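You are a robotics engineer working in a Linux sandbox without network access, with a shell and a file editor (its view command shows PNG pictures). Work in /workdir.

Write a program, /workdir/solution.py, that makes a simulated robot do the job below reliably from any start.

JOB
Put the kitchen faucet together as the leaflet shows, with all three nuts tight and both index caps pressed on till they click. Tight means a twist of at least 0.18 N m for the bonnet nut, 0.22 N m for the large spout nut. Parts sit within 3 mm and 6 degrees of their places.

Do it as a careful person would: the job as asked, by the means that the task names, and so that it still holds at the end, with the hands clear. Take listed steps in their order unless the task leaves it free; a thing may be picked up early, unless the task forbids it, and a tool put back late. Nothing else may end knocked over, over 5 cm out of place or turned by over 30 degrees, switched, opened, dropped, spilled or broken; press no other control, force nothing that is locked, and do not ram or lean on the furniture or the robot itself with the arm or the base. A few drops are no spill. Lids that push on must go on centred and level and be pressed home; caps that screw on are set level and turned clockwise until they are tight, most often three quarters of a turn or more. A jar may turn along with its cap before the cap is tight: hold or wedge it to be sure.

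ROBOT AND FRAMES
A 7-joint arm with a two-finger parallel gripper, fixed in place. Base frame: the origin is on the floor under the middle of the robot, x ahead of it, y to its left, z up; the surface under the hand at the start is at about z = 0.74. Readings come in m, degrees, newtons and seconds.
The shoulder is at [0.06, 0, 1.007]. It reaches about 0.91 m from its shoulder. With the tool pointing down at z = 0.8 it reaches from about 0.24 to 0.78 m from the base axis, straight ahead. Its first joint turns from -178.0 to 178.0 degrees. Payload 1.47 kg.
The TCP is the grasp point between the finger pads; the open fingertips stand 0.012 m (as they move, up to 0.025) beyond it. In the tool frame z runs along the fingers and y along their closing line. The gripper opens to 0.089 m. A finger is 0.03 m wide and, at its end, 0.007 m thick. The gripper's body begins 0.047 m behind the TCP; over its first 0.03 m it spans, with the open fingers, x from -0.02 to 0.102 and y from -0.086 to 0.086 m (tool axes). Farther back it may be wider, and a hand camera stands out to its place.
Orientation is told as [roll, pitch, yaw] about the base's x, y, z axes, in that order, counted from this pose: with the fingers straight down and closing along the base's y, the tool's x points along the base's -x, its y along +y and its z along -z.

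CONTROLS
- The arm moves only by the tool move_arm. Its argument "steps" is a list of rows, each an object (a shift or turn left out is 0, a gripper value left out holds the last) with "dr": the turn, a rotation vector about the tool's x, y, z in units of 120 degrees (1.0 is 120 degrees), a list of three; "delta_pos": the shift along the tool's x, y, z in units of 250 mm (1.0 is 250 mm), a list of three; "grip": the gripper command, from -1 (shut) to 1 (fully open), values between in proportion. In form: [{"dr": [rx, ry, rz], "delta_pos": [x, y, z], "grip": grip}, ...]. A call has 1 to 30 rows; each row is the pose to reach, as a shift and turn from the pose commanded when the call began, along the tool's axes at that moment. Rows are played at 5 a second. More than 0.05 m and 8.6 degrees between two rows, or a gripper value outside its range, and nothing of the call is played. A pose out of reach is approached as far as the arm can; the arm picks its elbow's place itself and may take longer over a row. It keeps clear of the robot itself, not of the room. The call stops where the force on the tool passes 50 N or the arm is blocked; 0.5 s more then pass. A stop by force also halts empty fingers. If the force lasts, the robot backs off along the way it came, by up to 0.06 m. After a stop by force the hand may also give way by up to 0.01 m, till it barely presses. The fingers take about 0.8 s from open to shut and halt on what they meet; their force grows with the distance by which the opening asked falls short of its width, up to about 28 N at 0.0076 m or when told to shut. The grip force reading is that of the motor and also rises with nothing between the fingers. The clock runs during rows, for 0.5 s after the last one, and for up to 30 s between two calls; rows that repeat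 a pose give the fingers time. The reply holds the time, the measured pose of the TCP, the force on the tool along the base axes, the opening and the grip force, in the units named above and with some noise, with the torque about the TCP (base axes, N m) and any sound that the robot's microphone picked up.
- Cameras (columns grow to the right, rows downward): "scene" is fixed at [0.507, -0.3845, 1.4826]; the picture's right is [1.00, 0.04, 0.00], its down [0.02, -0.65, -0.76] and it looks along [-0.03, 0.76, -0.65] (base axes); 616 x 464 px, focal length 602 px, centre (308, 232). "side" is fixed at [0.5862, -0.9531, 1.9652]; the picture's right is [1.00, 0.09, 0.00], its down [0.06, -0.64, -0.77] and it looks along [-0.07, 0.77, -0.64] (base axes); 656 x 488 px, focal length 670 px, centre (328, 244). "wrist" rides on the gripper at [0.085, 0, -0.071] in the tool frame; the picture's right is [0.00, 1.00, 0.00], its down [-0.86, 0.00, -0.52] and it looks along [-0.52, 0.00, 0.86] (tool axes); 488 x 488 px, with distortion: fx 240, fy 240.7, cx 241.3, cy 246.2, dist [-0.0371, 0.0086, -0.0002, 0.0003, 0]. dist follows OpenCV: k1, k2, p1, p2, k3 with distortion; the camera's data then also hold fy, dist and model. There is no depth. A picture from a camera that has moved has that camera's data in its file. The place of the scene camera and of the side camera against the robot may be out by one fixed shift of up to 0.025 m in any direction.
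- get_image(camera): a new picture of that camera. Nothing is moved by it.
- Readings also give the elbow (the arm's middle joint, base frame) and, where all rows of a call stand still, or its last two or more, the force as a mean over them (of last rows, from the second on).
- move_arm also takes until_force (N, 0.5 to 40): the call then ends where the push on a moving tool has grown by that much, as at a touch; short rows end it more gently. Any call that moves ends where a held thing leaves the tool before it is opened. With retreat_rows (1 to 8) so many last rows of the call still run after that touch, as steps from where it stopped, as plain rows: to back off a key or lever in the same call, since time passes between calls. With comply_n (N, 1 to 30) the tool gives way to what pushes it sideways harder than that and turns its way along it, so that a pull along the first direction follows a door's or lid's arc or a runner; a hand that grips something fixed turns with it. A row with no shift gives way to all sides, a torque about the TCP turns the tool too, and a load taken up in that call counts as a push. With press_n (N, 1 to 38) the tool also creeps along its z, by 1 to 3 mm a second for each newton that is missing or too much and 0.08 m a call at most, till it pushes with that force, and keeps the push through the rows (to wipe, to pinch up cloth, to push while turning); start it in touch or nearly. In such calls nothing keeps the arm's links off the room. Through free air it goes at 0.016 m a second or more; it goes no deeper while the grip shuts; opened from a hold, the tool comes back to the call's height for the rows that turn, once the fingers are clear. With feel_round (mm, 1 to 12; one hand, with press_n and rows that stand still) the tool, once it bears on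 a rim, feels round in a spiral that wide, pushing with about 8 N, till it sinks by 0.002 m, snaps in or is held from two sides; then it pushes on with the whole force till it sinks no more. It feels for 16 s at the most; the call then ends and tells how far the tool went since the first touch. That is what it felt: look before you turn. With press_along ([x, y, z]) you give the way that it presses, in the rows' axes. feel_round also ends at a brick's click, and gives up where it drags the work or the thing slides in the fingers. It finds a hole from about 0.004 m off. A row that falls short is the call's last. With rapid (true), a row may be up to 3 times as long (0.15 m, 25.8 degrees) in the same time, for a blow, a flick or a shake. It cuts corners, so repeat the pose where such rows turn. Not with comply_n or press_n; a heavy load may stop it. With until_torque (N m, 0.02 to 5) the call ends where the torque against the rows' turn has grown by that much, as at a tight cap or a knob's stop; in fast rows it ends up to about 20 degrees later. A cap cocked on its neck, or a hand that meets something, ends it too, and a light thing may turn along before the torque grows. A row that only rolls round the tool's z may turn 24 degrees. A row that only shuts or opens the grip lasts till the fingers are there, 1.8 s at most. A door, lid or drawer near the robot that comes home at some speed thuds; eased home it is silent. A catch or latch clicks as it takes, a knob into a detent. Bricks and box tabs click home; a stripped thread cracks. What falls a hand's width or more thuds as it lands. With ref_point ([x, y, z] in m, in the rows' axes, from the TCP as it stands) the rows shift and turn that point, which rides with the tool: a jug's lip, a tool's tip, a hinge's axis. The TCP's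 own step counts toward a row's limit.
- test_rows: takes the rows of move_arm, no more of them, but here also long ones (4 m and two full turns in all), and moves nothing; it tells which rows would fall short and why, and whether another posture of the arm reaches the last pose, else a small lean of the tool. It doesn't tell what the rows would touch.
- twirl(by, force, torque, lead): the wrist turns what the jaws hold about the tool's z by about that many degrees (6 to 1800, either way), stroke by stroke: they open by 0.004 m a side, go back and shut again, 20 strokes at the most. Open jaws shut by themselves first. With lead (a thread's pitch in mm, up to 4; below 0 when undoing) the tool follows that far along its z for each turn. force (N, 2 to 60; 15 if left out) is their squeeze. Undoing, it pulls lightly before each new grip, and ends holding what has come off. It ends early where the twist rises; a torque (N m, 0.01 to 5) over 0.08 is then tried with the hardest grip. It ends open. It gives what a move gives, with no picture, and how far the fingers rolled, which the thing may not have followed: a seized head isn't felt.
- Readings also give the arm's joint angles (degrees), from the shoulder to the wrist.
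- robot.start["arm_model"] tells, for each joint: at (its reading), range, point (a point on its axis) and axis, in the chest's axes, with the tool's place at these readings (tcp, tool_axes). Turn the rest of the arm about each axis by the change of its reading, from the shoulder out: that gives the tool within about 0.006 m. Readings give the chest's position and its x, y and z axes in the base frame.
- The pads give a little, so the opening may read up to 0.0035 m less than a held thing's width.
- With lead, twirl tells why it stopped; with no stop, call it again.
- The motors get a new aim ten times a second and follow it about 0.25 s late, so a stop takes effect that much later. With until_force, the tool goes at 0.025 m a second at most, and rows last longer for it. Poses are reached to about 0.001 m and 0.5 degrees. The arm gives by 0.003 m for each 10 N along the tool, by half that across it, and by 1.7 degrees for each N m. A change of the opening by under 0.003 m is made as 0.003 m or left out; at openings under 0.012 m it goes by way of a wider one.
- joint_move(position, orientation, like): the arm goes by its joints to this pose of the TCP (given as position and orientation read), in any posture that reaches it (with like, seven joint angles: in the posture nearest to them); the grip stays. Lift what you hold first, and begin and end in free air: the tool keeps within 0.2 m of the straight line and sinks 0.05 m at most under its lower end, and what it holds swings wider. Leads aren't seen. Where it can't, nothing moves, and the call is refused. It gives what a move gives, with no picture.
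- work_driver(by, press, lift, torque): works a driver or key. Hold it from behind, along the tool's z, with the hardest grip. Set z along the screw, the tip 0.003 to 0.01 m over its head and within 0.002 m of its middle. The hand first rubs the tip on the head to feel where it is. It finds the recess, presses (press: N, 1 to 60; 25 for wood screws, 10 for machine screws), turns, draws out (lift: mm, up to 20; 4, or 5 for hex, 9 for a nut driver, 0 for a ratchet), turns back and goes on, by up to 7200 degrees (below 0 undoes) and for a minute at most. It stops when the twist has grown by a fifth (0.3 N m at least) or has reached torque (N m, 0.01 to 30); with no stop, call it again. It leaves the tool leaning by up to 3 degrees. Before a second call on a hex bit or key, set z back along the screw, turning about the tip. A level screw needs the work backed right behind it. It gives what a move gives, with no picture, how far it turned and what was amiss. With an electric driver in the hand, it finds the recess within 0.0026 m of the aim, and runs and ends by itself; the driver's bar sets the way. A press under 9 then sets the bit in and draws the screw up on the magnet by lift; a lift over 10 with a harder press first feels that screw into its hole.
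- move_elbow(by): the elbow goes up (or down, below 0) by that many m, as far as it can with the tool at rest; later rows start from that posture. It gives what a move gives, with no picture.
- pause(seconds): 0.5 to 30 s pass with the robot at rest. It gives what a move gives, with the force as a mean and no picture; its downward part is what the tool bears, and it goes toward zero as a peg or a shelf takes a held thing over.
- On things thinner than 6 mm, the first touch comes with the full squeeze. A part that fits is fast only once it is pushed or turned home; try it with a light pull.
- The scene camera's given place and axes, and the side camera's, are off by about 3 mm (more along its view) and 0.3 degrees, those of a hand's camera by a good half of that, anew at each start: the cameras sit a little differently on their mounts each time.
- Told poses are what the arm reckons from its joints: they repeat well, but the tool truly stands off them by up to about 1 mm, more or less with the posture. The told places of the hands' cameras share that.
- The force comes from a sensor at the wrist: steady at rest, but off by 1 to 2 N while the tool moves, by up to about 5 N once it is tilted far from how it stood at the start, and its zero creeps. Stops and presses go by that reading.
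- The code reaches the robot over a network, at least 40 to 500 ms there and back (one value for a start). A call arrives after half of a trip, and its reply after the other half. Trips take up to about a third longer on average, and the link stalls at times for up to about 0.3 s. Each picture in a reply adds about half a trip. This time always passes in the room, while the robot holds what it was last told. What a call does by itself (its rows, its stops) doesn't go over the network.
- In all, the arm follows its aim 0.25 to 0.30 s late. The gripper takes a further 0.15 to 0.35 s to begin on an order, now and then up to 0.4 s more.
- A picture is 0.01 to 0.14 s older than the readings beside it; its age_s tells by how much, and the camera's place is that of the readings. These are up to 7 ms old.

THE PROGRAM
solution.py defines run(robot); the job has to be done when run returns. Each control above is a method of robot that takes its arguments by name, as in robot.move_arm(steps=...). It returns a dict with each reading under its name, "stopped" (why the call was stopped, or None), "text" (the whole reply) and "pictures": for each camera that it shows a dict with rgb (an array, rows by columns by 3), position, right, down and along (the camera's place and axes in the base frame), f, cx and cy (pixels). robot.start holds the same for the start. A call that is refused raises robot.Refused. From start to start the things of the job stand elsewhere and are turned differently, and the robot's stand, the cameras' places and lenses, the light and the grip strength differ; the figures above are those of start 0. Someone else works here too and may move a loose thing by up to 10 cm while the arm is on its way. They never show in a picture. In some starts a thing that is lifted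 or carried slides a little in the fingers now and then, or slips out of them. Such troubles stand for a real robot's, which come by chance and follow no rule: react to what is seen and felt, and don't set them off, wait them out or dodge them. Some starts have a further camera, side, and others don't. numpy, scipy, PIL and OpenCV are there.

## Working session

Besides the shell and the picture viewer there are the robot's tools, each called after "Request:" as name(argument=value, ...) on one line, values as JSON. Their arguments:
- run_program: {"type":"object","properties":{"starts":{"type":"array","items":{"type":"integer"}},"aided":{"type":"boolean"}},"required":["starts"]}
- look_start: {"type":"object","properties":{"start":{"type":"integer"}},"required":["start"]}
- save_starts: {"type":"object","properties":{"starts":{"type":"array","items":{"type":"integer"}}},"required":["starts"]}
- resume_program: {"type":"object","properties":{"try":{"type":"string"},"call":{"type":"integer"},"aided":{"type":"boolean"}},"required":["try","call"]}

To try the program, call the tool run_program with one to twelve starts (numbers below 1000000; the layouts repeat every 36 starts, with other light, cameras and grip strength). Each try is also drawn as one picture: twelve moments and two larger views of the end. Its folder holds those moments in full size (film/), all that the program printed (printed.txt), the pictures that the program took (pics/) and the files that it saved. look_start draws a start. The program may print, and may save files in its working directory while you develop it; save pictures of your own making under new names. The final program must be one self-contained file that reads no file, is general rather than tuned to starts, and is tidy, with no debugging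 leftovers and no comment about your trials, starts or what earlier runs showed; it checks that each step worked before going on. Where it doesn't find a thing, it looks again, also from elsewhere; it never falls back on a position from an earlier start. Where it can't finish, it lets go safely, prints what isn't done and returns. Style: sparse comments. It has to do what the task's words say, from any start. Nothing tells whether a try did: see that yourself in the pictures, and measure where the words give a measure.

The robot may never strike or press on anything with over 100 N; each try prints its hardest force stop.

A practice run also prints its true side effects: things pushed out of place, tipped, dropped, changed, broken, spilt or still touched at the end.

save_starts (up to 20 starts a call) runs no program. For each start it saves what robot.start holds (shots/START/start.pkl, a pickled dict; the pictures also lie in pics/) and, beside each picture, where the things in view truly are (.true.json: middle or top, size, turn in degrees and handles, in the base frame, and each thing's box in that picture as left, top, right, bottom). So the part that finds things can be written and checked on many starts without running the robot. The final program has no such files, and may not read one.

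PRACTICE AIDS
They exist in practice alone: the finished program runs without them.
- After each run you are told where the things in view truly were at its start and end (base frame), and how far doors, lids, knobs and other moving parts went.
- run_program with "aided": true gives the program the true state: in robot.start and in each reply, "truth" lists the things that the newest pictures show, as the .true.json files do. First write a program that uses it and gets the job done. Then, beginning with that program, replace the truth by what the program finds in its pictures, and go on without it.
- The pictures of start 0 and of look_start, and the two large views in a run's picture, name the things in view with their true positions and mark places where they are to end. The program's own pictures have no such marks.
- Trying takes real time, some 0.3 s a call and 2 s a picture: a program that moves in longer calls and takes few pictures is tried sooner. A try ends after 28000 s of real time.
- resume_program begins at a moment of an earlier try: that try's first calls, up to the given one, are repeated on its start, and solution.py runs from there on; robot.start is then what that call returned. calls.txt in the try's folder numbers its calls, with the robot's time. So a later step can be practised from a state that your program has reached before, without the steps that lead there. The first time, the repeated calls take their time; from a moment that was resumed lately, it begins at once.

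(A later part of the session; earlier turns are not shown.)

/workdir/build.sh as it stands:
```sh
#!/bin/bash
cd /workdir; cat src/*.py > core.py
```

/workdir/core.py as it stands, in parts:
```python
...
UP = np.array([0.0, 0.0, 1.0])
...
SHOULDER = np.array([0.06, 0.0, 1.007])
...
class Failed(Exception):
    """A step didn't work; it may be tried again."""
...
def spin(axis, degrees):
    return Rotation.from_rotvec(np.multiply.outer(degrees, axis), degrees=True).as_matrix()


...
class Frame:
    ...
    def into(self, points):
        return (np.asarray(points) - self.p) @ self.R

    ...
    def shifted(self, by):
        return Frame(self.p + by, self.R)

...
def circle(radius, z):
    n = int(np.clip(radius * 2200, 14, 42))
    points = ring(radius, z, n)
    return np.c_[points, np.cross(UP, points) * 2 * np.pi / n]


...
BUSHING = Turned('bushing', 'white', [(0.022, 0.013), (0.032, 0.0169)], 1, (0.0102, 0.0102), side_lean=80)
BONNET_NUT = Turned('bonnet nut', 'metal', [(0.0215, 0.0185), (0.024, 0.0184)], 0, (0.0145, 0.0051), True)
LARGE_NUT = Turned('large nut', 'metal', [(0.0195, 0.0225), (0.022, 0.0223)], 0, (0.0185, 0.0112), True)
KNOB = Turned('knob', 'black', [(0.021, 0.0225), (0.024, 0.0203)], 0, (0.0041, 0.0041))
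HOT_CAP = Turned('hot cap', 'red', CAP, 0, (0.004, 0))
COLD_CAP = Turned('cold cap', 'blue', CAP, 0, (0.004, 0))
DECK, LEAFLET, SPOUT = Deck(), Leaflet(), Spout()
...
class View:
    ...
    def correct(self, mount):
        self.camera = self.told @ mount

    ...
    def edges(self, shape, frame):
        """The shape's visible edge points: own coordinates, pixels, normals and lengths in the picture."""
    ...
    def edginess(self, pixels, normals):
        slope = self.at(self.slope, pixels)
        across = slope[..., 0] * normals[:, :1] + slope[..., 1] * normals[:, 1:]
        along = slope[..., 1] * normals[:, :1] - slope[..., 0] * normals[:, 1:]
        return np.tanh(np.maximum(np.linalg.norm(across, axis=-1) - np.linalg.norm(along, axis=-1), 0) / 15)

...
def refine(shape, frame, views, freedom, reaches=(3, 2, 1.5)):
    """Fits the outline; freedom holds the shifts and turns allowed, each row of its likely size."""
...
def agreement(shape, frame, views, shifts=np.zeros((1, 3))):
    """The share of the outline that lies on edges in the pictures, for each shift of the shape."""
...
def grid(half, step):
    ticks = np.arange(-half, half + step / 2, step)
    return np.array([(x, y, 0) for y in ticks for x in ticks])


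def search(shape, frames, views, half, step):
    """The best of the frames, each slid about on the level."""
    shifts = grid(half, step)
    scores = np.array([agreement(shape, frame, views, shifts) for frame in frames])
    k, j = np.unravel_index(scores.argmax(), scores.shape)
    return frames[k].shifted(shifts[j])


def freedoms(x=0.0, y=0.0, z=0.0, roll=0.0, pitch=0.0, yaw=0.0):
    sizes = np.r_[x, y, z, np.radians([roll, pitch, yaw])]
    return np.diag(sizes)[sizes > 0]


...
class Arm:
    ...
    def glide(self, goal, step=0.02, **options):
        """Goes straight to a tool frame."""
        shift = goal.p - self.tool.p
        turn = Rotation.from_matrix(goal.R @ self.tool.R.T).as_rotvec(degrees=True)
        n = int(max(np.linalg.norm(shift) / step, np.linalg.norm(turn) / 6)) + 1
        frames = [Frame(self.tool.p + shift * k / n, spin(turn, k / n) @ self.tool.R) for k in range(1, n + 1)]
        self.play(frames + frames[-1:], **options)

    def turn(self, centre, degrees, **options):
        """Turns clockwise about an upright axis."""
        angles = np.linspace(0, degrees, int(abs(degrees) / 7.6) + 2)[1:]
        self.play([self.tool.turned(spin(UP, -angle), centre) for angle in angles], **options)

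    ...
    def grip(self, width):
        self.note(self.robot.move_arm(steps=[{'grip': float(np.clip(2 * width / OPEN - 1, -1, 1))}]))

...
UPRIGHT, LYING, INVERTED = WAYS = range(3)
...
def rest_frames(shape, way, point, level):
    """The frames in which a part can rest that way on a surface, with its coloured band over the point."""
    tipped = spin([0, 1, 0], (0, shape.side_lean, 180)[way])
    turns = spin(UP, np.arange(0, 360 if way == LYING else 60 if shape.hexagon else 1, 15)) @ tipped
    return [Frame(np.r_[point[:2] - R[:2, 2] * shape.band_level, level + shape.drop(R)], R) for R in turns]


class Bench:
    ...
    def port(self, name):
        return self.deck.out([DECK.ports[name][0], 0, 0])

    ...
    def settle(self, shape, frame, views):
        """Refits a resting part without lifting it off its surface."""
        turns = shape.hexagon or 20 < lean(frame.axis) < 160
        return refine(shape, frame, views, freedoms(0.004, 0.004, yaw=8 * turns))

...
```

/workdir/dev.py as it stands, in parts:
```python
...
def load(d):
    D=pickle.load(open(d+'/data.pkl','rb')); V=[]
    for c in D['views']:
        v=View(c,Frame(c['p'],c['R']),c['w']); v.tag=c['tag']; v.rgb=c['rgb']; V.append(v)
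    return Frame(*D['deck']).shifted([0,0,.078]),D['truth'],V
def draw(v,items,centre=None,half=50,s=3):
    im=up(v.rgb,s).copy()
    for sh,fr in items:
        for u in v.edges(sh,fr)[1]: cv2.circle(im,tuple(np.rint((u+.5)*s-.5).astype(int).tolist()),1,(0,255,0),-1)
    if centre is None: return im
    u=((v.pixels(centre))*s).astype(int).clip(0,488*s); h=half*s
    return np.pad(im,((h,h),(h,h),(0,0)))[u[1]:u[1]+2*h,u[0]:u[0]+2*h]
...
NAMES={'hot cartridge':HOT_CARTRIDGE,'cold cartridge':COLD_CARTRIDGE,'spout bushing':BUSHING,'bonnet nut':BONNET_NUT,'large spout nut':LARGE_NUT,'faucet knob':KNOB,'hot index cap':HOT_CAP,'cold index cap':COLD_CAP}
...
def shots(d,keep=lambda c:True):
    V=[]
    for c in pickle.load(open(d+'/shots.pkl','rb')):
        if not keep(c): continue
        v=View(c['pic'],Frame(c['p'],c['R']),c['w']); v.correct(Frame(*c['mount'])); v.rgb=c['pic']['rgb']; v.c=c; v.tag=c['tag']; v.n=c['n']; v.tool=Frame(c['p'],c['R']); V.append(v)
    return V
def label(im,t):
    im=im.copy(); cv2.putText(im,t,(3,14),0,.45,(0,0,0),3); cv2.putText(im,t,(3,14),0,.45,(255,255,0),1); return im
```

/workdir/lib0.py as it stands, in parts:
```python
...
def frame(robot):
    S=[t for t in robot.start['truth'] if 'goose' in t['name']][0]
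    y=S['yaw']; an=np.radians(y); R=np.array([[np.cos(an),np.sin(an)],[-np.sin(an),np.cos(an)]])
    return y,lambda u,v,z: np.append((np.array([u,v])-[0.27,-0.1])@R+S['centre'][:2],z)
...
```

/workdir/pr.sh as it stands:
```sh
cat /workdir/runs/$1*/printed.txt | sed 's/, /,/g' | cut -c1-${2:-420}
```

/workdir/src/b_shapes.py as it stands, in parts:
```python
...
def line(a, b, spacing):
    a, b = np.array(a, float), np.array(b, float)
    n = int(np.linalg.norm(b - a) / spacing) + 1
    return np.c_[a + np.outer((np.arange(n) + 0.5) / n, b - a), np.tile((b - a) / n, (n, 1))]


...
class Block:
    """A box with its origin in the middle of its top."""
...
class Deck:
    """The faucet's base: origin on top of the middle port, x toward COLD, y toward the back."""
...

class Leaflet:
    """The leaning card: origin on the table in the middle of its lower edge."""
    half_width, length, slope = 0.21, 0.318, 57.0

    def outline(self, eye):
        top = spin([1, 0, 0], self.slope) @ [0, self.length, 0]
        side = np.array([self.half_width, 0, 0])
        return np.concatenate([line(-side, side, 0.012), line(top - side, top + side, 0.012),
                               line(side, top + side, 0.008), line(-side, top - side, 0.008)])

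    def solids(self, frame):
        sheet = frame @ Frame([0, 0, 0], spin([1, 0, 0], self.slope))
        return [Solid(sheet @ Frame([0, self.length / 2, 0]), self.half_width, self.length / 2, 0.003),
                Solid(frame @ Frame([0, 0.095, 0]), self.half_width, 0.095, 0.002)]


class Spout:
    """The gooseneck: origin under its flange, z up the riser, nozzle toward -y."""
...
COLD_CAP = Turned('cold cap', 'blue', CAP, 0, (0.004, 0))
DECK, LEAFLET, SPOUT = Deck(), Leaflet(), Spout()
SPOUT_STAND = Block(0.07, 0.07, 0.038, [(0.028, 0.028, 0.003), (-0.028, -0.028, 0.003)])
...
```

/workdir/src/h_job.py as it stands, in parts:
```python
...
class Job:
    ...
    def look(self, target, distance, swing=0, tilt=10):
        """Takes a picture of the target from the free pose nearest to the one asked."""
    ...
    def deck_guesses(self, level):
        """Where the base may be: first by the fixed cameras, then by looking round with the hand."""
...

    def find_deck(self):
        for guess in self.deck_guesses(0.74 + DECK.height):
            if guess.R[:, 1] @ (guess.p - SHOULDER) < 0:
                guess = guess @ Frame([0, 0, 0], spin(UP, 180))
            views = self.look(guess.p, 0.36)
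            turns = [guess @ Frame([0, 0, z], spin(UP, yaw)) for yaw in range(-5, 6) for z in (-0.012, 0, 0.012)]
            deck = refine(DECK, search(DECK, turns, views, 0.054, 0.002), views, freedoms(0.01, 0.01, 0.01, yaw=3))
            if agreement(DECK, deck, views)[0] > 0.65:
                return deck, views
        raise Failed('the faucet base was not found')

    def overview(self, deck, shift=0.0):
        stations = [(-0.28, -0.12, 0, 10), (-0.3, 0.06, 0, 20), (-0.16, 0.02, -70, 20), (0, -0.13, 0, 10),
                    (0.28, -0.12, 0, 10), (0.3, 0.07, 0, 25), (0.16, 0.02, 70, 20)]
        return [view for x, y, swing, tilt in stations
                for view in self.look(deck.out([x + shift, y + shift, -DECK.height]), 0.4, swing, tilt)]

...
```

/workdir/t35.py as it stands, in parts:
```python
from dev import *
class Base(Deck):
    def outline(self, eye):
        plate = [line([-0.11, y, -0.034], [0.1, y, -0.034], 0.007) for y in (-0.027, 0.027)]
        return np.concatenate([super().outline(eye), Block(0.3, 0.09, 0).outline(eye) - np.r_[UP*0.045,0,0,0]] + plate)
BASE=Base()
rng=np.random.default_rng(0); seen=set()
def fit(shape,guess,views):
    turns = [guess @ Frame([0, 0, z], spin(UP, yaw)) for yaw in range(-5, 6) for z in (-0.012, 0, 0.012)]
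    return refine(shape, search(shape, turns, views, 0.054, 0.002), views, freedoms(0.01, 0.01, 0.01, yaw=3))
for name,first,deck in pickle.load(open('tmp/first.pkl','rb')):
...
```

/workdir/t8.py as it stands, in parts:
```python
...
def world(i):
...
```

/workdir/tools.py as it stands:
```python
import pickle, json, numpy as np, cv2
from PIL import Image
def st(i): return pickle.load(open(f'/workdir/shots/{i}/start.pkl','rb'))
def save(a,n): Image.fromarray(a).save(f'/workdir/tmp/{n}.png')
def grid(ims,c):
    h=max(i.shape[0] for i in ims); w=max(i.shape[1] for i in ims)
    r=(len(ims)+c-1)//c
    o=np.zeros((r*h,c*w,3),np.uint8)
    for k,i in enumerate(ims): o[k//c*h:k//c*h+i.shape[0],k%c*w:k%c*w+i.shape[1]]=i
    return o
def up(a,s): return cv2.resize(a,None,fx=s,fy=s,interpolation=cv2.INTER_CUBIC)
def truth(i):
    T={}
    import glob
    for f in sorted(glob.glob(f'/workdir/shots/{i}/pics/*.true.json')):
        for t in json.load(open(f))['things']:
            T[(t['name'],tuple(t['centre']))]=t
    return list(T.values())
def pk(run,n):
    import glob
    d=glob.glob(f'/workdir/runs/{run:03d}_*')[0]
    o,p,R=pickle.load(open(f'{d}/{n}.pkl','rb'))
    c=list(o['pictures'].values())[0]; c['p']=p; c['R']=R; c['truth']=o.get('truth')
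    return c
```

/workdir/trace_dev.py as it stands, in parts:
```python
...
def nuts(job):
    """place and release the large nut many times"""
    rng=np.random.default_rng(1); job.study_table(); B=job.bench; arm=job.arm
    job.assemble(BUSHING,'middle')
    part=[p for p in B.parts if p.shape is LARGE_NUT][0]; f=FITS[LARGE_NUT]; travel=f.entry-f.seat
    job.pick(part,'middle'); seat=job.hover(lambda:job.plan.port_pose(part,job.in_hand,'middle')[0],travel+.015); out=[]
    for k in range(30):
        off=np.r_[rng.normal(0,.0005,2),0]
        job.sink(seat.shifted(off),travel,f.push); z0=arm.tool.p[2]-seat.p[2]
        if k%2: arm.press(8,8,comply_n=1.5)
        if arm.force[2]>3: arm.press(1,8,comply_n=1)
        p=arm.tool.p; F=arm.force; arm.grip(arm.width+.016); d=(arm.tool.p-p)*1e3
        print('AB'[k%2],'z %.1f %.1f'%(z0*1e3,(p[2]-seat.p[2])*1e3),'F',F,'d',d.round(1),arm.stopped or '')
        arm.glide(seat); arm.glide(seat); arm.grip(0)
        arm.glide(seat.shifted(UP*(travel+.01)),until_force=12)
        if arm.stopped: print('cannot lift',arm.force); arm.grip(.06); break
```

```bash
cd /workdir; python3 - <<'E'
import re
p='src/b_shapes.py'; s=open(p).read()
s=s.replace('''class Leaflet:''','''class Base(Deck):
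    """The ports with the edges of the plate and the block under them, which show from afar."""

    def outline(self, eye):
        plate = [line([-0.11, y, -0.034], [0.1, y, -0.034], 0.007) for y in (-0.027, 0.027)]
        return np.concatenate([super().outline(eye), Block(0.3, 0.09, 0).outline(eye) - [0, 0, 0.045, 0, 0, 0]] + plate)


class Leaflet:''')
s=s.replace("DECK, LEAFLET, SPOUT = Deck(), Leaflet(), Spout()","DECK, BASE, LEAFLET, SPOUT = Deck(), Base(), Leaflet(), Spout()")
open(p,'w').write(s)
p='src/h_job.py'; s=open(p).read()
old=s[s.index("    def find_deck(self):"):s.index("    def overview(")]
new='''    def find_deck(self):
        for guess, swing in zip(self.deck_guesses(0.74 + DECK.height), itertools.cycle((0, 40, -40))):
            if not 0.3 < np.linalg.norm(guess.p - SHOULDER) < 0.95:
                continue
            if guess.R[:, 1] @ (guess.p - SHOULDER) < 0:
                guess = guess @ Frame([0, 0, 0], spin(UP, 180))
            views = self.look(guess.p, 0.36, swing)
            turns = [guess @ Frame([0, 0, z], spin(UP, yaw)) for yaw in range(-5, 6) for z in (-0.012, 0, 0.012)]
            deck = refine(BASE, search(BASE, turns, views, 0.054, 0.002), views, freedoms(0.01, 0.01, 0.01, yaw=3))
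            if agreement(BASE, deck, views)[0] > 0.53:
                return deck, views
        raise Failed('the faucet base was not found')

'''
s=s.replace(old,new); open(p,'w').write(s)
p='trace_dev.py'; s=open(p).read()
old=s[s.index("        arm.glide(seat); arm.glide(seat); arm.grip(0)"):]
new='''        arm.glide(seat); arm.glide(seat); arm.grip(0); c=B.port('middle')
        for j in range(4):
            arm.turn(c,-20)
            arm.glide(arm.tool.shifted(UP*(travel+.01)),until_force=8)
            if not arm.stopped: break
        else: print('cannot lift',arm.force); arm.grip(.06); break
        if j: print('   needed',j+1)
        arm.glide(seat.shifted(UP*(travel+.015)))
'''
s=s.replace(old,new); open(p,'w').write(s)
E
./build.sh
```

```text
(no output)
```

Request:
run_program(starts=[21,39], aided=true)

```text
start 21: the program ran to its end; ended at 170 s after 104 calls; force stops 0; side effects: none; picture: runs/023_start21/film.png
truly, at the start (base frame, m): hot cartridge middle [0.601, 0.421, 0.777], turned -18.0 degrees; faucet knob middle [0.629, 0.251, 0.752], turned 156.0 degrees; cold cartridge middle [0.502, 0.227, 0.777], turned -34.0 degrees; faucet knob middle [0.445, -0.206, 0.752], turned -154.0 degrees; spout bushing middle [0.52, 0.119, 0.756], turned -5.0 degrees; gooseneck spout middle [0.574, -0.23, 0.852], turned -90.0 degrees; bonnet nut middle [0.467, 0.31, 0.752], turned -134.0 degrees; hot index cap middle [0.474, 0.056, 0.747], turned 162.0 degrees; bonnet nut middle [0.713, -0.195, 0.752], turned -20.0 degrees; cold index cap middle [0.562, -0.166, 0.747], turned 160.0 degrees; large spout nut middle [0.442, -0.002, 0.751], turned -176.0 degrees; faucet leaflet middle [0.79, 0.095, 0.873], turned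 -90.0 degrees
truly, at the end (base frame, m): hot cartridge middle [0.601, 0.421, 0.777], turned -18.0 degrees; faucet knob middle [0.629, 0.251, 0.752], turned 156.0 degrees; cold cartridge middle [0.502, 0.227, 0.777], turned -34.0 degrees; faucet knob middle [0.445, -0.206, 0.752], turned -154.0 degrees; spout bushing middle [0.615, 0.051, 0.812], turned -10.0 degrees; gooseneck spout middle [0.574, -0.23, 0.852], turned -90.0 degrees; bonnet nut middle [0.467, 0.31, 0.752], turned -134.0 degrees; hot index cap middle [0.474, 0.056, 0.747], turned 162.0 degrees; bonnet nut middle [0.713, -0.195, 0.752], turned -20.0 degrees; cold index cap middle [0.562, -0.166, 0.747], turned 160.0 degrees; large spout nut middle [0.615, 0.05, 0.825], turned 82.0 degrees; faucet leaflet middle [0.79, 0.095, 0.873], turned -90.0 degrees; vise jaw middle [1.05, 0.124, 0.909], slid to 0.0 (shut 0.0, open 0.033)
truly, parts that move: vise jaw slides from 0 (shut) to 33 (open) mm: 0 at the start, 0 to 0 on the way, 0 at the end
A z 0.5 0.5 F [ 2.5  0.2 -4.6] d [ 0.2 -0.4  1.9] 
B z 0.0 0.0 F [ 0.8 -0.4  0.5] d [0. 0. 0.] 
   needed 2
A z 0.5 0.5 F [ 0.  -0.2  0.5] d [0. 0. 0.] 
cannot lift [1.1 0.6 3.3]
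calls 104 time 170 cpu 12 pics 21

start 39: the program ran to its end; ended at 68 s after 34 calls; force stops 0; side effects: none; picture: runs/023_start39/film.png
truly, at the start (base frame, m): hot cartridge middle [0.293, 0.401, 0.777], turned 1.0 degrees; faucet knob middle [0.439, 0.362, 0.752], turned 117.0 degrees; cold cartridge middle [0.449, 0.435, 0.777], turned -131.0 degrees; faucet knob middle [0.781, -0.002, 0.752], turned -175.0 degrees; spout bushing middle [0.507, 0.57, 0.756], turned 176.0 degrees; gooseneck spout middle [0.78, 0.101, 0.852], turned -45.0 degrees; bonnet nut middle [0.383, 0.299, 0.752], turned 167.0 degrees; hot index cap middle [0.467, 0.521, 0.747], turned 163.0 degrees; bonnet nut middle [0.58, 0.136, 0.752], turned 109.0 degrees; cold index cap middle [0.636, 0.03, 0.747], turned -75.0 degrees; large spout nut middle [0.49, 0.244, 0.751], turned -118.0 degrees
truly, at the end (base frame, m): hot cartridge middle [0.293, 0.401, 0.777], turned 1.0 degrees; faucet knob middle [0.439, 0.362, 0.752], turned 117.0 degrees; cold cartridge middle [0.449, 0.435, 0.777], turned -131.0 degrees; faucet knob middle [0.781, -0.002, 0.752], turned -175.0 degrees; spout bushing middle [0.461, 0.604, 0.756], turned 174.0 degrees; gooseneck spout middle [0.78, 0.101, 0.852], turned -45.0 degrees; bonnet nut middle [0.383, 0.299, 0.752], turned 167.0 degrees; hot index cap middle [0.467, 0.521, 0.747], turned 163.0 degrees; bonnet nut middle [0.58, 0.136, 0.752], turned 109.0 degrees; cold index cap middle [0.636, 0.03, 0.747], turned -75.0 degrees; large spout nut middle [0.49, 0.244, 0.751], turned -118.0 degrees; faucet leaflet middle [0.749, 0.427, 0.873], turned -44.0 degrees; vise jaw middle [0.867, 0.689, 0.909], slid to 0.0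 (shut 0.0, open 0.033)
truly, parts that move: vise jaw slides from 0 (shut) to 33 (open) mm: 0 at the start, 0 to 0 on the way, 0 at the end
Stopped: the bushing is not under the fingers [#34 still_there] [('hot cartridge', 'hot'), ('cold cartridge', 'cold')]
calls 34 time 67 cpu 14 pics 15
```

```bash
cd /workdir; grep -H "slipped\|shifted" runs/0{15,16,17,18,19,20}_*/printed.txt | sed 's/runs\///; s/printed.txt://' ; cat > t37.py <<'E'
from dev import *
import re
for f in sorted(glob.glob('runs/0[12]*/printed.txt')):
    if '021_' in f: continue
    ev=re.findall(r'the (.*?) slipped out of the fingers \[#(\d+)',open(f).read())
    if not ev: continue
    S=pickle.load(open(f.replace('printed.txt','shots.pkl'),'rb'))
    deck=Frame(*[c for c in S if c.get('deck')][-1]['deck']) if any(c.get('deck') for c in S) else None
    for name,n in ev:
        key={'knob':'faucet knob','bushing':'spout bushing','large nut':'large spout nut','hot cap':'hot index cap','cold cap':'cold index cap'}.get(name,name)
        seen={}
        for c in S:
            if int(n)<c['n']<int(n)+22:
                for t in c['truth'] or []:
                    if t['name']==key: seen[tuple(np.round(t['centre'],2))]=t
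        print(f[5:16],name,n,[((deck.into(t['centre'])*1e3+[0,0,78]).round().tolist() if deck else t['centre'],t['tilt']) for t in seen.values()])
E
python3 t37.py
```

```text
015_start0/the large nut slipped out of the fingers; trying again
019_start42/Trouble: the hot cartridge slipped out of the fingers [#40 pick].
019_start42/Trouble: the cold cap slipped out of the fingers [#688 recover].
020_start20/Trouble: the large nut slipped out of the fingers [#418 pick].
020_start23/Trouble: the cold cap slipped out of the fingers [#635 pick].
020_start27/Trouble: the bonnet nut slipped out of the fingers [#120 insert].
020_start27/Trouble: the knob slipped out of the fingers [#606 insert].
020_start27/Trouble: the knob slipped out of the fingers [#727 set_down].
019_start42 hot cartridge 40 [([-105.0, -132.0, 35.0], 0)]
019_start42 cold cap 688 [([1848.0, -1374.0, -733.0], 90)]
020_start20 large nut 418 [([135.0, -128.0, 10.0], 0)]
020_start23 cold cap 635 [([1.0, -114.0, 7.0], 180)]
020_start27 bonnet nut 120 [([-216.0, -153.0, 11.0], 0), ([-21.0, -105.0, 11.0], 0)]
020_start27 knob 606 [([-179.0, -10.0, 14.0], 171), ([209.0, 11.0, 11.0], 0)]
020_start27 knob 727 [([-100.0, -1.0, 104.0], 0), ([-306.0, -429.0, -729.0], 180)]
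```

```bash
cd /workdir; cat > t38.py <<'E'
# harvest crops of parts by truth: name, tilt class, distance
from dev import *
import sys
out=[]
for f in sorted(glob.glob('runs/0[12]*/shots.pkl')):
    try: S=pickle.load(open(f,'rb'))
    except Exception: continue
    if not S or 'deck' not in S[0] or not any(c.get('deck') for c in S): continue
    deck=[c['deck'] for c in S if c.get('deck')][-1]; D=Frame(*deck)
    for c in S:
        for t in c['truth'] or []:
            if t['name'] in NAMES and t['tilt']>20 and t['centre'][2]>.7 and c['held'] is None:
                d=np.linalg.norm(np.array(c['pic']['position'])-t['centre'])
                out.append((f[5:16].strip('/'),c['n'],t['name'],t['tilt'],round(d,2),tuple((D.into(t['centre'])*1e3+[0,0,78]).round())))
import collections
G=collections.defaultdict(list)
for r,n,name,tilt,d,p in out: G[r,name,tilt,p].append((d,n))
for k,v in G.items(): print(k[:3],[int(x) for x in k[3]],sorted(v)[:3])
E
python3 t38.py
```

```text
('018_start37', 'faucet knob', 90) [69, -165, 22] [(np.float64(0.2), 1452), (np.float64(0.37), 1483), (np.float64(0.38), 1480)]
('018_start37', 'faucet knob', 90) [68, -166, 22] [(np.float64(0.18), 1522), (np.float64(0.19), 1519), (np.float64(0.19), 1578)]
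('018_start40', 'faucet knob', 90) [-181, -129, 22] [(np.float64(0.18), 1079), (np.float64(0.19), 1013), (np.float64(0.19), 1033)]
('018_start40', 'faucet knob', 90) [-181, -128, 22] [(np.float64(0.19), 1167), (np.float64(0.4), 1174), (np.float64(0.4), 1178)]
('018_start40', 'faucet knob', 90) [-180, -131, 67] [(np.float64(0.15), 1167), (np.float64(0.36), 1174), (np.float64(0.36), 1178)]
('018_start41', 'faucet knob', 90) [118, -166, 21] [(np.float64(0.2), 1250), (np.float64(0.2), 1273), (np.float64(0.2), 1347)]
('018_start54', 'faucet knob', 90) [-178, -168, 21] [(np.float64(0.2), 653), (np.float64(0.2), 673), (np.float64(0.2), 695)]
('018_start71', 'cold cartridge', 81) [-382, -3, 13] [(np.float64(0.12), 64), (np.float64(0.15), 61), (np.float64(0.2), 58)]
('018_start71', 'faucet knob', 90) [-32, -163, 21] [(np.float64(0.19), 762), (np.float64(0.2), 604), (np.float64(0.2), 630)]
('019_start70', 'spout bushing', 98) [-1, -10, 90] [(np.float64(0.32), 119), (np.float64(0.35), 125), (np.float64(0.36), 117)]
('019_start70', 'spout bushing', 98) [-2, -11, 90] [(np.float64(0.32), 147), (np.float64(0.34), 145), (np.float64(0.38), 153)]
('019_start70', 'spout bushing', 99) [-2, -11, 90] [(np.float64(0.33), 175), (np.float64(0.34), 181), (np.float64(0.38), 173)]
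('019_start70', 'spout bushing', 99) [-2, -10, 90] [(np.float64(0.32), 203), (np.float64(0.35), 209), (np.float64(0.36), 201)]
('019_start70', 'spout bushing', 100) [-5, -8, 90] [(np.float64(0.32), 231), (np.float64(0.34), 229), (np.float64(0.38), 237)]
('019_start70', 'spout bushing', 102) [-5, -8, 90] [(np.float64(0.33), 259), (np.float64(0.34), 265), (np.float64(0.38), 257)]
('019_start70', 'spout bushing', 103) [-4, -9, 90] [(np.float64(0.32), 287), (np.float64(0.36), 285), (np.float64(0.36), 293)]
('020_start23', 'cold index cap', 180) [1, -114, 7] [(np.float64(0.13), 661), (np.float64(0.15), 658), (np.float64(0.2), 655)]
('020_start23', 'cold index cap', 180) [-106, -159, 7] [(np.float64(0.13), 707), (np.float64(0.13), 847), (np.float64(0.13), 893)]
('020_start23', 'cold index cap', 180) [-107, -158, 7] [(np.float64(0.13), 754), (np.float64(0.15), 751), (np.float64(0.2), 748)]
('020_start23', 'cold index cap', 180) [-107, -160, 7] [(np.float64(0.13), 800), (np.float64(0.15), 797), (np.float64(0.2), 794)]
('020_start23', 'cold index cap', 180) [-106, -157, 7] [(np.float64(0.13), 939), (np.float64(0.15), 936), (np.float64(0.2), 933)]
('020_start27', 'faucet knob', 171) [-179, -10, 14] [(np.float64(0.13), 636), (np.float64(0.16), 633), (np.float64(0.19), 627)]
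('020_start27', 'faucet knob', 90) [-25, -149, 21] [(np.float64(0.12), 653), (np.float64(0.16), 650), (np.float64(0.19), 647)]
('021_start36', 'hot cartridge', 118) [-97, 56, 46] [(np.float64(0.1), 55), (np.float64(0.15), 52), (np.float64(0.18), 49)]
('021_start38', 'hot cartridge', 81) [-223, 102, 14] [(np.float64(0.13), 67), (np.float64(0.15), 64), (np.float64(0.19), 52)]
('021_start38', 'cold cartridge', 81) [-327, 23, 14] [(np.float64(0.12), 67), (np.float64(0.13), 64), (np.float64(0.13), 98)]
('021_start38', 'hot cartridge', 81) [-223, 102, 13] [(np.float64(0.11), 136), (np.float64(0.13), 133), (np.float64(0.18), 98)]
('021_start38', 'spout bushing', 80) [-166, 57, 14] [(np.float64(0.16), 136), (np.float64(0.17), 98), (np.float64(0.17), 212)]
('021_start38', 'bonnet nut', 90) [17, -137, 17] [(np.float64(0.09), 173), (np.float64(0.11), 170), (np.float64(0.16), 152)]
('021_start38', 'hot cartridge', 81) [-227, 98, 13] [(np.float64(0.18), 207), (np.float64(0.18), 212), (np.float64(0.26), 164)]
('021_start38', 'faucet knob', 90) [-250, 70, 21] [(np.float64(0.17), 207), (np.float64(0.19), 212), (np.float64(0.22), 164)]
('021_start39', 'hot cartridge', 81) [-237, -218, 14] [(np.float64(0.2), 100), (np.float64(0.21), 97), (np.float64(0.24), 94)]
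('021_start39', 'cold cartridge', 81) [-224, 1, 14] [(np.float64(0.12), 130), (np.float64(0.14), 127), (np.float64(0.18), 100)]
('021_start39', 'spout bushing', 120) [-54, 64, 29] [(np.float64(0.14), 130), (np.float64(0.15), 116), (np.float64(0.15), 127)]
('021_start39', 'bonnet nut', 90) [49, -107, 17] [(np.float64(0.11), 116), (np.float64(0.13), 113), (np.float64(0.17), 100)]
('021_start42', 'hot cartridge', 81) [-118, -97, 14] [(np.float64(0.18), 52), (np.float64(0.22), 49), (np.float64(0.24), 46)]
('021_start42', 'hot cartridge', 90) [-333, -206, 12] [(np.float64(0.16), 143), (np.float64(0.17), 140), (np.float64(0.21), 137)]
('021_start42', 'cold cartridge', 81) [-132, -135, 14] [(np.float64(0.14), 97), (np.float64(0.18), 94), (np.float64(0.18), 214)]
('021_start42', 'large spout nut', 90) [-20, -68, 22] [(np.float64(0.4), 143), (np.float64(0.41), 140), (np.float64(0.43), 137)]
('021_start42', 'faucet knob', 64) [-71, -71, 25] [(np.float64(0.16), 214), (np.float64(0.17), 208), (np.float64(0.17), 219)]
('021_start42', 'large spout nut', 90) [-18, -68, 22] [(np.float64(0.16), 158), (np.float64(0.17), 155), (np.float64(0.17), 219)]
('021_start46', 'hot cartridge', 81) [-195, -72, 14] [(np.float64(0.13), 160), (np.float64(0.14), 130), (np.float64(0.15), 115)]
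('021_start46', 'cold cartridge', 81) [-13, 64, 14] [(np.float64(0.14), 145), (np.float64(0.15), 142), (np.float64(0.15), 160)]
('021_start48', 'hot cartridge', 81) [-93, -103, 16] [(np.float64(0.14), 68), (np.float64(0.15), 65), (np.float64(0.2), 62)]
('021_start48', 'cold cartridge', 81) [-336, -68, 16] [(np.float64(0.1), 136), (np.float64(0.12), 133), (np.float64(0.17), 130)]
('021_start48', 'hot cartridge', 81) [-106, -113, 16] [(np.float64(0.17), 84), (np.float64(0.18), 81), (np.float64(0.18), 208)]
('021_start48', 'spout bushing', 80) [-74, -70, 16] [(np.float64(0.15), 84), (np.float64(0.16), 81), (np.float64(0.17), 208)]
('021_start48', 'bonnet nut', 90) [43, 63, 19] [(np.float64(0.16), 167), (np.float64(0.17), 211), (np.float64(0.18), 164)]
('021_start48', 'large spout nut', 180) [-45, -224, 12] [(np.float64(0.17), 219), (np.float64(0.25), 208), (np.float64(0.26), 202)]
('021_start48', 'faucet knob', 90) [-181, -118, 23] [(np.float64(0.17), 202), (np.float64(0.21), 208), (np.float64(0.21), 214)]
('021_start48', 'hot index cap', 90) [-213, -7, 10] [(np.float64(0.17), 214), (np.float64(0.21), 202), (np.float64(0.23), 208)]
('021_start48', 'cold index cap', 88) [186, -79, 10] [(np.float64(0.17), 217), (np.float64(0.25), 205), (np.float64(0.28), 211)]
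('021_start50', 'hot cartridge', 90) [-291, 94, 13] [(np.float64(0.16), 52), (np.float64(0.19), 74), (np.float64(0.2), 49)]
('021_start50', 'cold cartridge', 81) [-172, 72, 15] [(np.float64(0.13), 74), (np.float64(0.15), 71), (np.float64(0.16), 105)]
('021_start50', 'bonnet nut', 90) [18, -134, 18] [(np.float64(0.15), 140), (np.float64(0.16), 105), (np.float64(0.17), 137)]
('021_start50', 'faucet knob', 90) [-308, -146, 22] [(np.float64(0.12), 155), (np.float64(0.14), 152), (np.float64(0.16), 216)]
('021_start50', 'cold index cap', 89) [319, -211, 9] [(np.float64(0.17), 218), (np.float64(0.26), 211), (np.float64(0.3), 209)]
('021_start57', 'hot cartridge', 81) [-184, -93, 14] [(np.float64(0.14), 54), (np.float64(0.18), 51), (np.float64(0.21), 48)]
('021_start57', 'hot cartridge', 90) [-192, -20, 13] [(np.float64(0.13), 102), (np.float64(0.15), 69), (np.float64(0.15), 99)]
('021_start57', 'cold cartridge', 81) [-191, -56, 14] [(np.float64(0.12), 102), (np.float64(0.15), 99), (np.float64(0.16), 69)]
('021_start57', 'bonnet nut', 90) [80, 65, 18] [(np.float64(0.17), 197), (np.float64(0.18), 117), (np.float64(0.19), 114)]
('021_start57', 'bonnet nut', 90) [10, -67, 18] [(np.float64(0.12), 117), (np.float64(0.14), 114), (np.float64(0.16), 149)]
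('021_start57', 'faucet knob', 90) [255, -181, 22] [(np.float64(0.17), 192), (np.float64(0.19), 158), (np.float64(0.2), 155)]
('021_start61', 'hot cartridge', 81) [-203, 10, 15] [(np.float64(0.12), 132), (np.float64(0.14), 129), (np.float64(0.15), 87)]
('021_start61', 'cold cartridge', 81) [-386, 14, 15] [(np.float64(0.25), 132), (np.float64(0.26), 129), (np.float64(0.29), 126)]
('021_start61', 'large spout nut', 180) [0, -77, 11] [(np.float64(0.19), 132), (np.float64(0.2), 129), (np.float64(0.24), 126)]
('021_start65', 'hot cartridge', 81) [-236, 53, 14] [(np.float64(0.14), 53), (np.float64(0.18), 50), (np.float64(0.18), 68)]
('021_start65', 'cold cartridge', 81) [-282, -141, 14] [(np.float64(0.12), 68), (np.float64(0.14), 65), (np.float64(0.2), 62)]
('021_start65', 'faucet knob', 90) [136, -114, 21] [(np.float64(0.2), 142), (np.float64(0.2), 150), (np.float64(0.22), 147)]
```

```bash
cd /workdir; cat > t39.py <<'E'
from dev import *
def crops(d,name,ns,half=42,s=3):
    out=[]
    for v in shots('runs/'+d,keep=lambda c:c['n'] in ns):
        T=[t for t in v.c['truth'] if t['name']==name]
        t=min(T,key=lambda t:np.linalg.norm(v.camera.p-t['centre']))
        out.append(label(draw(v,[],np.array(t['centre']),half,s),'%s %d t%d'%(d[-2:],v.n,t['tilt'])))
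    return out
ims=crops('020_start27','faucet knob',(636,633,627,653,650))
S=[c['n'] for c in pickle.load(open('runs/020_start27/shots.pkl','rb')) if 590<c['n']<605]; print(S)
ims+=crops('020_start27','faucet knob',S[-3:])
ims+=crops('021_start50','faucet knob',(155,152))
ims+=crops('020_start23','cold index cap',(661,658,655),21,6)
ims+=crops('020_start23','cold index cap',range(625,634),21,6)
ims+=crops('021_start48','large spout nut',(219,))+crops('021_start61','large spout nut',(132,))
save(tile(ims,6),'a')
E
python3 t39.py
```

```text
[595, 598, 601]
```

View /workdir/tmp/a.png

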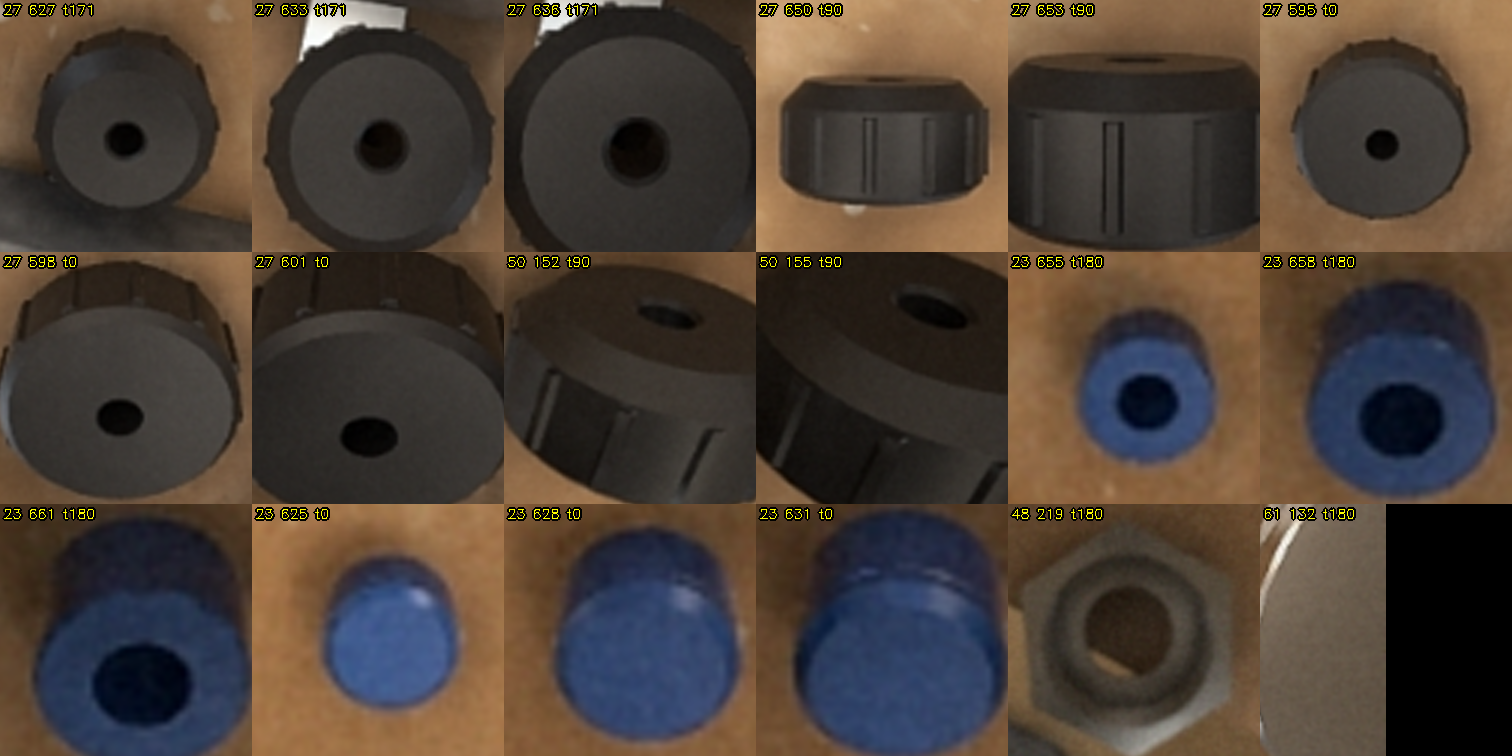

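```bash
cd /workdir; sed -i "s/^KNOB = .*/KNOB = Turned('knob', 'black', [(0.005, 0.018), (0.0215, 0.0225), (0.024, 0.0205)], 1, (0.0046, 0.0041))/" src/b_shapes.py; ./build.sh
cat > t40.py <<'E'
# harvest close views of loose parts with truth -> tmp/close.pkl (cropped away far pixels not needed)
from dev import *
out=[]; rng=np.random.default_rng(0)
for f in sorted(glob.glob('runs/0[12]*/shots.pkl')):
    if f[5:8]<'018': continue
    try: S=pickle.load(open(f,'rb'))
    except Exception: continue
    if not S or not any(c.get('deck') for c in S): continue
    deck=[c['deck'] for c in S if c.get('deck')][-1]; D=Frame(*deck); seen=set()
    for c in S:
        if c['held'] or not c.get('deck') or c['w']<.025: continue
        v=None; L=[]
        for t in c['truth'] or []:
            if t['name'] in NAMES and 0.7<t['centre'][2]<.79:
                d=np.linalg.norm(np.array(c['pic']['position'])-t['centre'])
                q=Frame(c['p'],c['R']).into(t['centre'])
                if .145<d<.23 and np.hypot(q[0],q[1])<.05 and (t['tilt']>20 or rng.uniform()<.3): L.append(t)
        if L: out.append((f[5:16].strip('/'),c,L,deck))
pickle.dump(out,open('tmp/close.pkl','wb')); print(len(out))
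E
python3 t40.py
cat > t41.py <<'E'
from dev import *
import collections
def evidence(shape,frame,views,base):
    total=0;n=1e-9
    for view in views:
        points, pixels, normals, lengths = view.edges(shape, frame)
        total += (view.edginess(pixels, normals) - base) @ lengths; n+=lengths.sum()
    return total,n
R=collections.defaultdict(list)
for name,c,L,deck in pickle.load(open('tmp/close.pkl','rb')):
    v=View(c['pic'],Frame(c['p'],c['R']),c['w']); v.correct(Frame(*c['mount']))
    B=Bench.__new__(Bench); B.fixtures={DECK:Frame(*deck)}
    for t in L:
        sh=NAMES[t['name']]
        if 'cart' in sh.name or 20<t['tilt']<160: continue
        E=[]
        for way in (UPRIGHT,INVERTED):
            f=B.settle(sh,search(sh,rest_frames(sh,way,np.array(t['centre']),B.level),[v],.004,.001),[v]); E.append(evidence(sh,f,[v],.4))
        R[sh.name.split()[-1] if 'cap' in sh.name else sh.name,t['tilt']>90].append(round((E[1][0]-E[0][0])/(E[0][1]+E[1][1])*200))
for k in sorted(R): print(k,sorted(R[k]))
E
python3 t41.py
```

```text
261
('bonnet nut', False) [-35, -34, -34, -34, -34, -33, -32, -32, -32, -31, -31, -30, -30, -30, -29, -29, -28, -27, -27, -26, -25, -24, -24, -24, -23, -23, -22, -19, -18, -17, -17, -15, -14, 4]
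('bushing', False) [-46, -45, -44, -43, -43, -41, -39, -38, -37, -37, -36, -35, -35, -34, -33, -33, -33, -32, -32, -32, -32, -31, -31, -28, -27, -26, -22]
('cap', False) [-29, -29, -27, -26, -25, -24, -23, -23, -23, -23, -22, -22, -22, -21, -20, -20, -19, -18, -16, -16, -16, -15, -14, -13, -12, -4, 6]
('cap', True) [-2, -1, -1, 0, 0, 0, 2, 5, 6, 6, 6, 7, 8, 9]
('knob', False) [-29, -28, -27, -26, -25, -24, -23, -23, -23, -23, -22, -22, -22, -21, -21, -21, -21, -21, -21, -20, -20, -20, -20, -19, -19, -19, -18, -18, -18, -18, -18, -17, -17, -16, -16, -15, -15, -14, -12, -12, -12, -12, -11]
('knob', True) [0, 18]
('large nut', False) [-39, -37, -36, -36, -35, -30, -28, -27, -26, -24, -23, -21, -20, -18]
('large nut', True) [19]
```

```bash
cd /workdir; cat > t41.py <<'E'
from dev import *
import collections
class Ring:
    def __init__(s,r,z): s.e=circle(r,z)
    def outline(s,eye): return s.e
TELL={HOT_CAP:.0042,COLD_CAP:.0042,KNOB:.018,BONNET_NUT:.0145,LARGE_NUT:.0185,BUSHING:.013}
R=collections.defaultdict(list)
for name,c,L,deck in pickle.load(open('tmp/close.pkl','rb')):
    v=View(c['pic'],Frame(c['p'],c['R']),c['w']); v.correct(Frame(*c['mount']))
    B=Bench.__new__(Bench); B.fixtures={DECK:Frame(*deck)}
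    for t in L:
        sh=NAMES[t['name']]
        if 'cart' in sh.name or 20<t['tilt']<160: continue
        f=B.settle(sh,search(sh,rest_frames(sh,INVERTED,np.array(t['centre']),B.level),[v],.004,.001),[v])
        a=agreement(Ring(TELL[sh],-sh.height/2),f,[v],grid(.0008,.0004)).max()
        R[sh.name.split()[-1] if 'cap' in sh.name else sh.name,t['tilt']>90].append(round(a*100))
        if t['tilt']<90 and a>.5: print(name,c['n'],sh.name,a)
for k in sorted(R): print(k,sorted(R[k]))
E
python3 t41.py
```

```text
018_start44 134 bushing 0.7585958335056529
018_start71 91 bushing 0.5958097950057032
019_start42 117 bushing 0.7203598218268237
019_start45 137 bushing 0.7794636570720263
019_start46 85 bushing 0.7752029536333273
019_start46 88 bushing 0.5649718453288406
019_start48 89 bushing 0.6157967285768232
019_start50 91 bushing 0.501678448621995
019_start52 112 bonnet nut 0.5170505803717932
020_start19 84 bushing 0.717015068496689
020_start23 85 bushing 0.5368242995582817
020_start26 102 bushing 0.7764468764505765
020_start27 85 bushing 0.7785245829327102
020_start27 88 bushing 0.6639773477167059
021_start39 62 bushing 0.7495140875040728
021_start42 65 bushing 0.623453561406677
021_start46 64 bushing 0.7841654005022618
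021_start46 67 bushing 0.551626725542849
021_start50 137 bushing 0.7372554511876868
021_start57 63 bushing 0.7444092439180738
021_start57 149 large nut 0.6222018146204601
022_start21 31 bushing 0.7771472936242588
023_start39 31 bushing 0.5222470623860904
('bonnet nut', False) [2, 3, 3, 4, 4, 5, 5, 6, 6, 6, 7, 7, 7, 7, 8, 9, 9, 9, 9, 10, 11, 12, 12, 14, 14, 15, 16, 16, 21, 23, 30, 38, 50, 52]
('bushing', False) [26, 32, 34, 37, 37, 41, 50, 52, 54, 55, 56, 60, 62, 62, 66, 72, 72, 74, 74, 75, 76, 78, 78, 78, 78, 78, 78]
('cap', False) [2, 2, 2, 3, 3, 3, 3, 3, 3, 4, 4, 4, 4, 4, 5, 5, 5, 5, 5, 5, 6, 6, 7, 7, 7, 8, 8]
('cap', True) [97, 99, 99, 99, 99, 99, 99, 99, 99, 100, 100, 100, 100, 100]
('knob', False) [4, 4, 4, 4, 5, 5, 5, 6, 6, 6, 7, 7, 7, 7, 8, 9, 10, 10, 12, 12, 12, 13, 14, 15, 16, 17, 17, 18, 18, 21, 21, 21, 22, 23, 25, 27, 29, 29, 29, 32, 32, 35, 35]
('knob', True) [47, 58]
('large nut', False) [3, 3, 5, 5, 5, 6, 10, 11, 14, 15, 30, 31, 38, 62]
('large nut', True) [62]
```

```bash
cd /workdir; cat t28.py; cat > t42.py <<'E'
from t8 import *
B=world(5)
print('deck',B.deck.p,B.deck.yaw,'shoulder in deck',B.deck.into(SHOULDER))
for p in B.parts: print(p.shape.name,(B.deck.into(p.frame.p)*1e3).round(),np.linalg.norm((p.frame.p-SHOULDER)[:2]).round(3))
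for s,f in B.fixtures.items(): print(type(s).__name__,(B.deck.into(f.p)*1e3).round())
V=shots('runs/020_start77',keep=lambda c:14<=c['n']<=18)
save(tile([v.rgb for v in V],3),'a')
E
python3 t42.py; cat runs/020_start77/printed.txt
```

```text
from t8 import *
B=world(5); P=Planner(B); p=[q for q in B.parts if q.shape.name=='cold cap'][0]
pt=p.frame.out(UP*.001); rad=heading(pt-SHOULDER)
for sh in (0,.008,.018,.028):
  op=.03+2*sh; sp=P.space(op,[p]); sp2=P.space(.019,[p]); print('shove',sh)
  for tilt in range(30,64,4):
    spot=pad_spot((tilt,.0055)); row=[]
    for sw in range(-60,61,5):
        best=-1
        for s in(1,-1):
            q=holding(pt,rad+sw,tilt,.019,spot); q[:3]+=tool_at(q).R[:,1]*sh*s
            best=max(best,min(sp.clearance(q)[0],sp2.clearance(q)[0]))
        row.append('%3.0f'%(best*1e3) if best>-.5 else '  .')
    print(tilt,' '.join(row))
deck [0.611  0.1856 0.818 ] -45.00000000000001 shoulder in deck [-0.2584 -0.5208  0.189 ]
spout [280.  15. -40.] 0.76
hot cartridge [-238.  -27.  -41.] 0.495
knob [ -68. -160.  -66.] 0.408
cold cartridge [-388.  -14.  -41.] 0.523
knob [205. -46. -66.] 0.664
bushing [-203.  -89.  -62.] 0.435
bonnet nut [-142.  -80.  -66.] 0.456
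hot cap [  39. -117.  -71.] 0.502
bonnet nut [  44. -193.  -66.] 0.445
cold cap [310.  92. -71.] 0.836
large nut [ 205. -168.  -67.] 0.582
Deck [0. 0. 0.]
Leaflet [ -0.  83. -78.]
Block [-280.  -35.  -53.]
Block [280.  15. -40.]
SLID bonnet nut #280 [ 0.1 -0.   5. ] -3.0
Trouble: the cold cap cannot be gripped where it lies [#630 pick].
Trouble: the cold cap cannot be gripped where it lies [#646 pick].
Trouble: the cold cap cannot be gripped where it lies [#663 pick].
Trouble: the cold cap cannot be gripped where it lies [#680 pick].
Trouble: the cold cap cannot be gripped where it lies [#697 pick].
Trouble: the cold cap cannot be gripped where it lies [#714 pick].
Trouble: the cold cap cannot be gripped where it lies [#731 pick].
Trouble: the cold cap cannot be gripped where it lies [#748 pick].
Stopped: too many tries [('cold cap', 'cold'), ('spout', 'middle')]
calls 748 time 1512 cpu 80 pics 101
```

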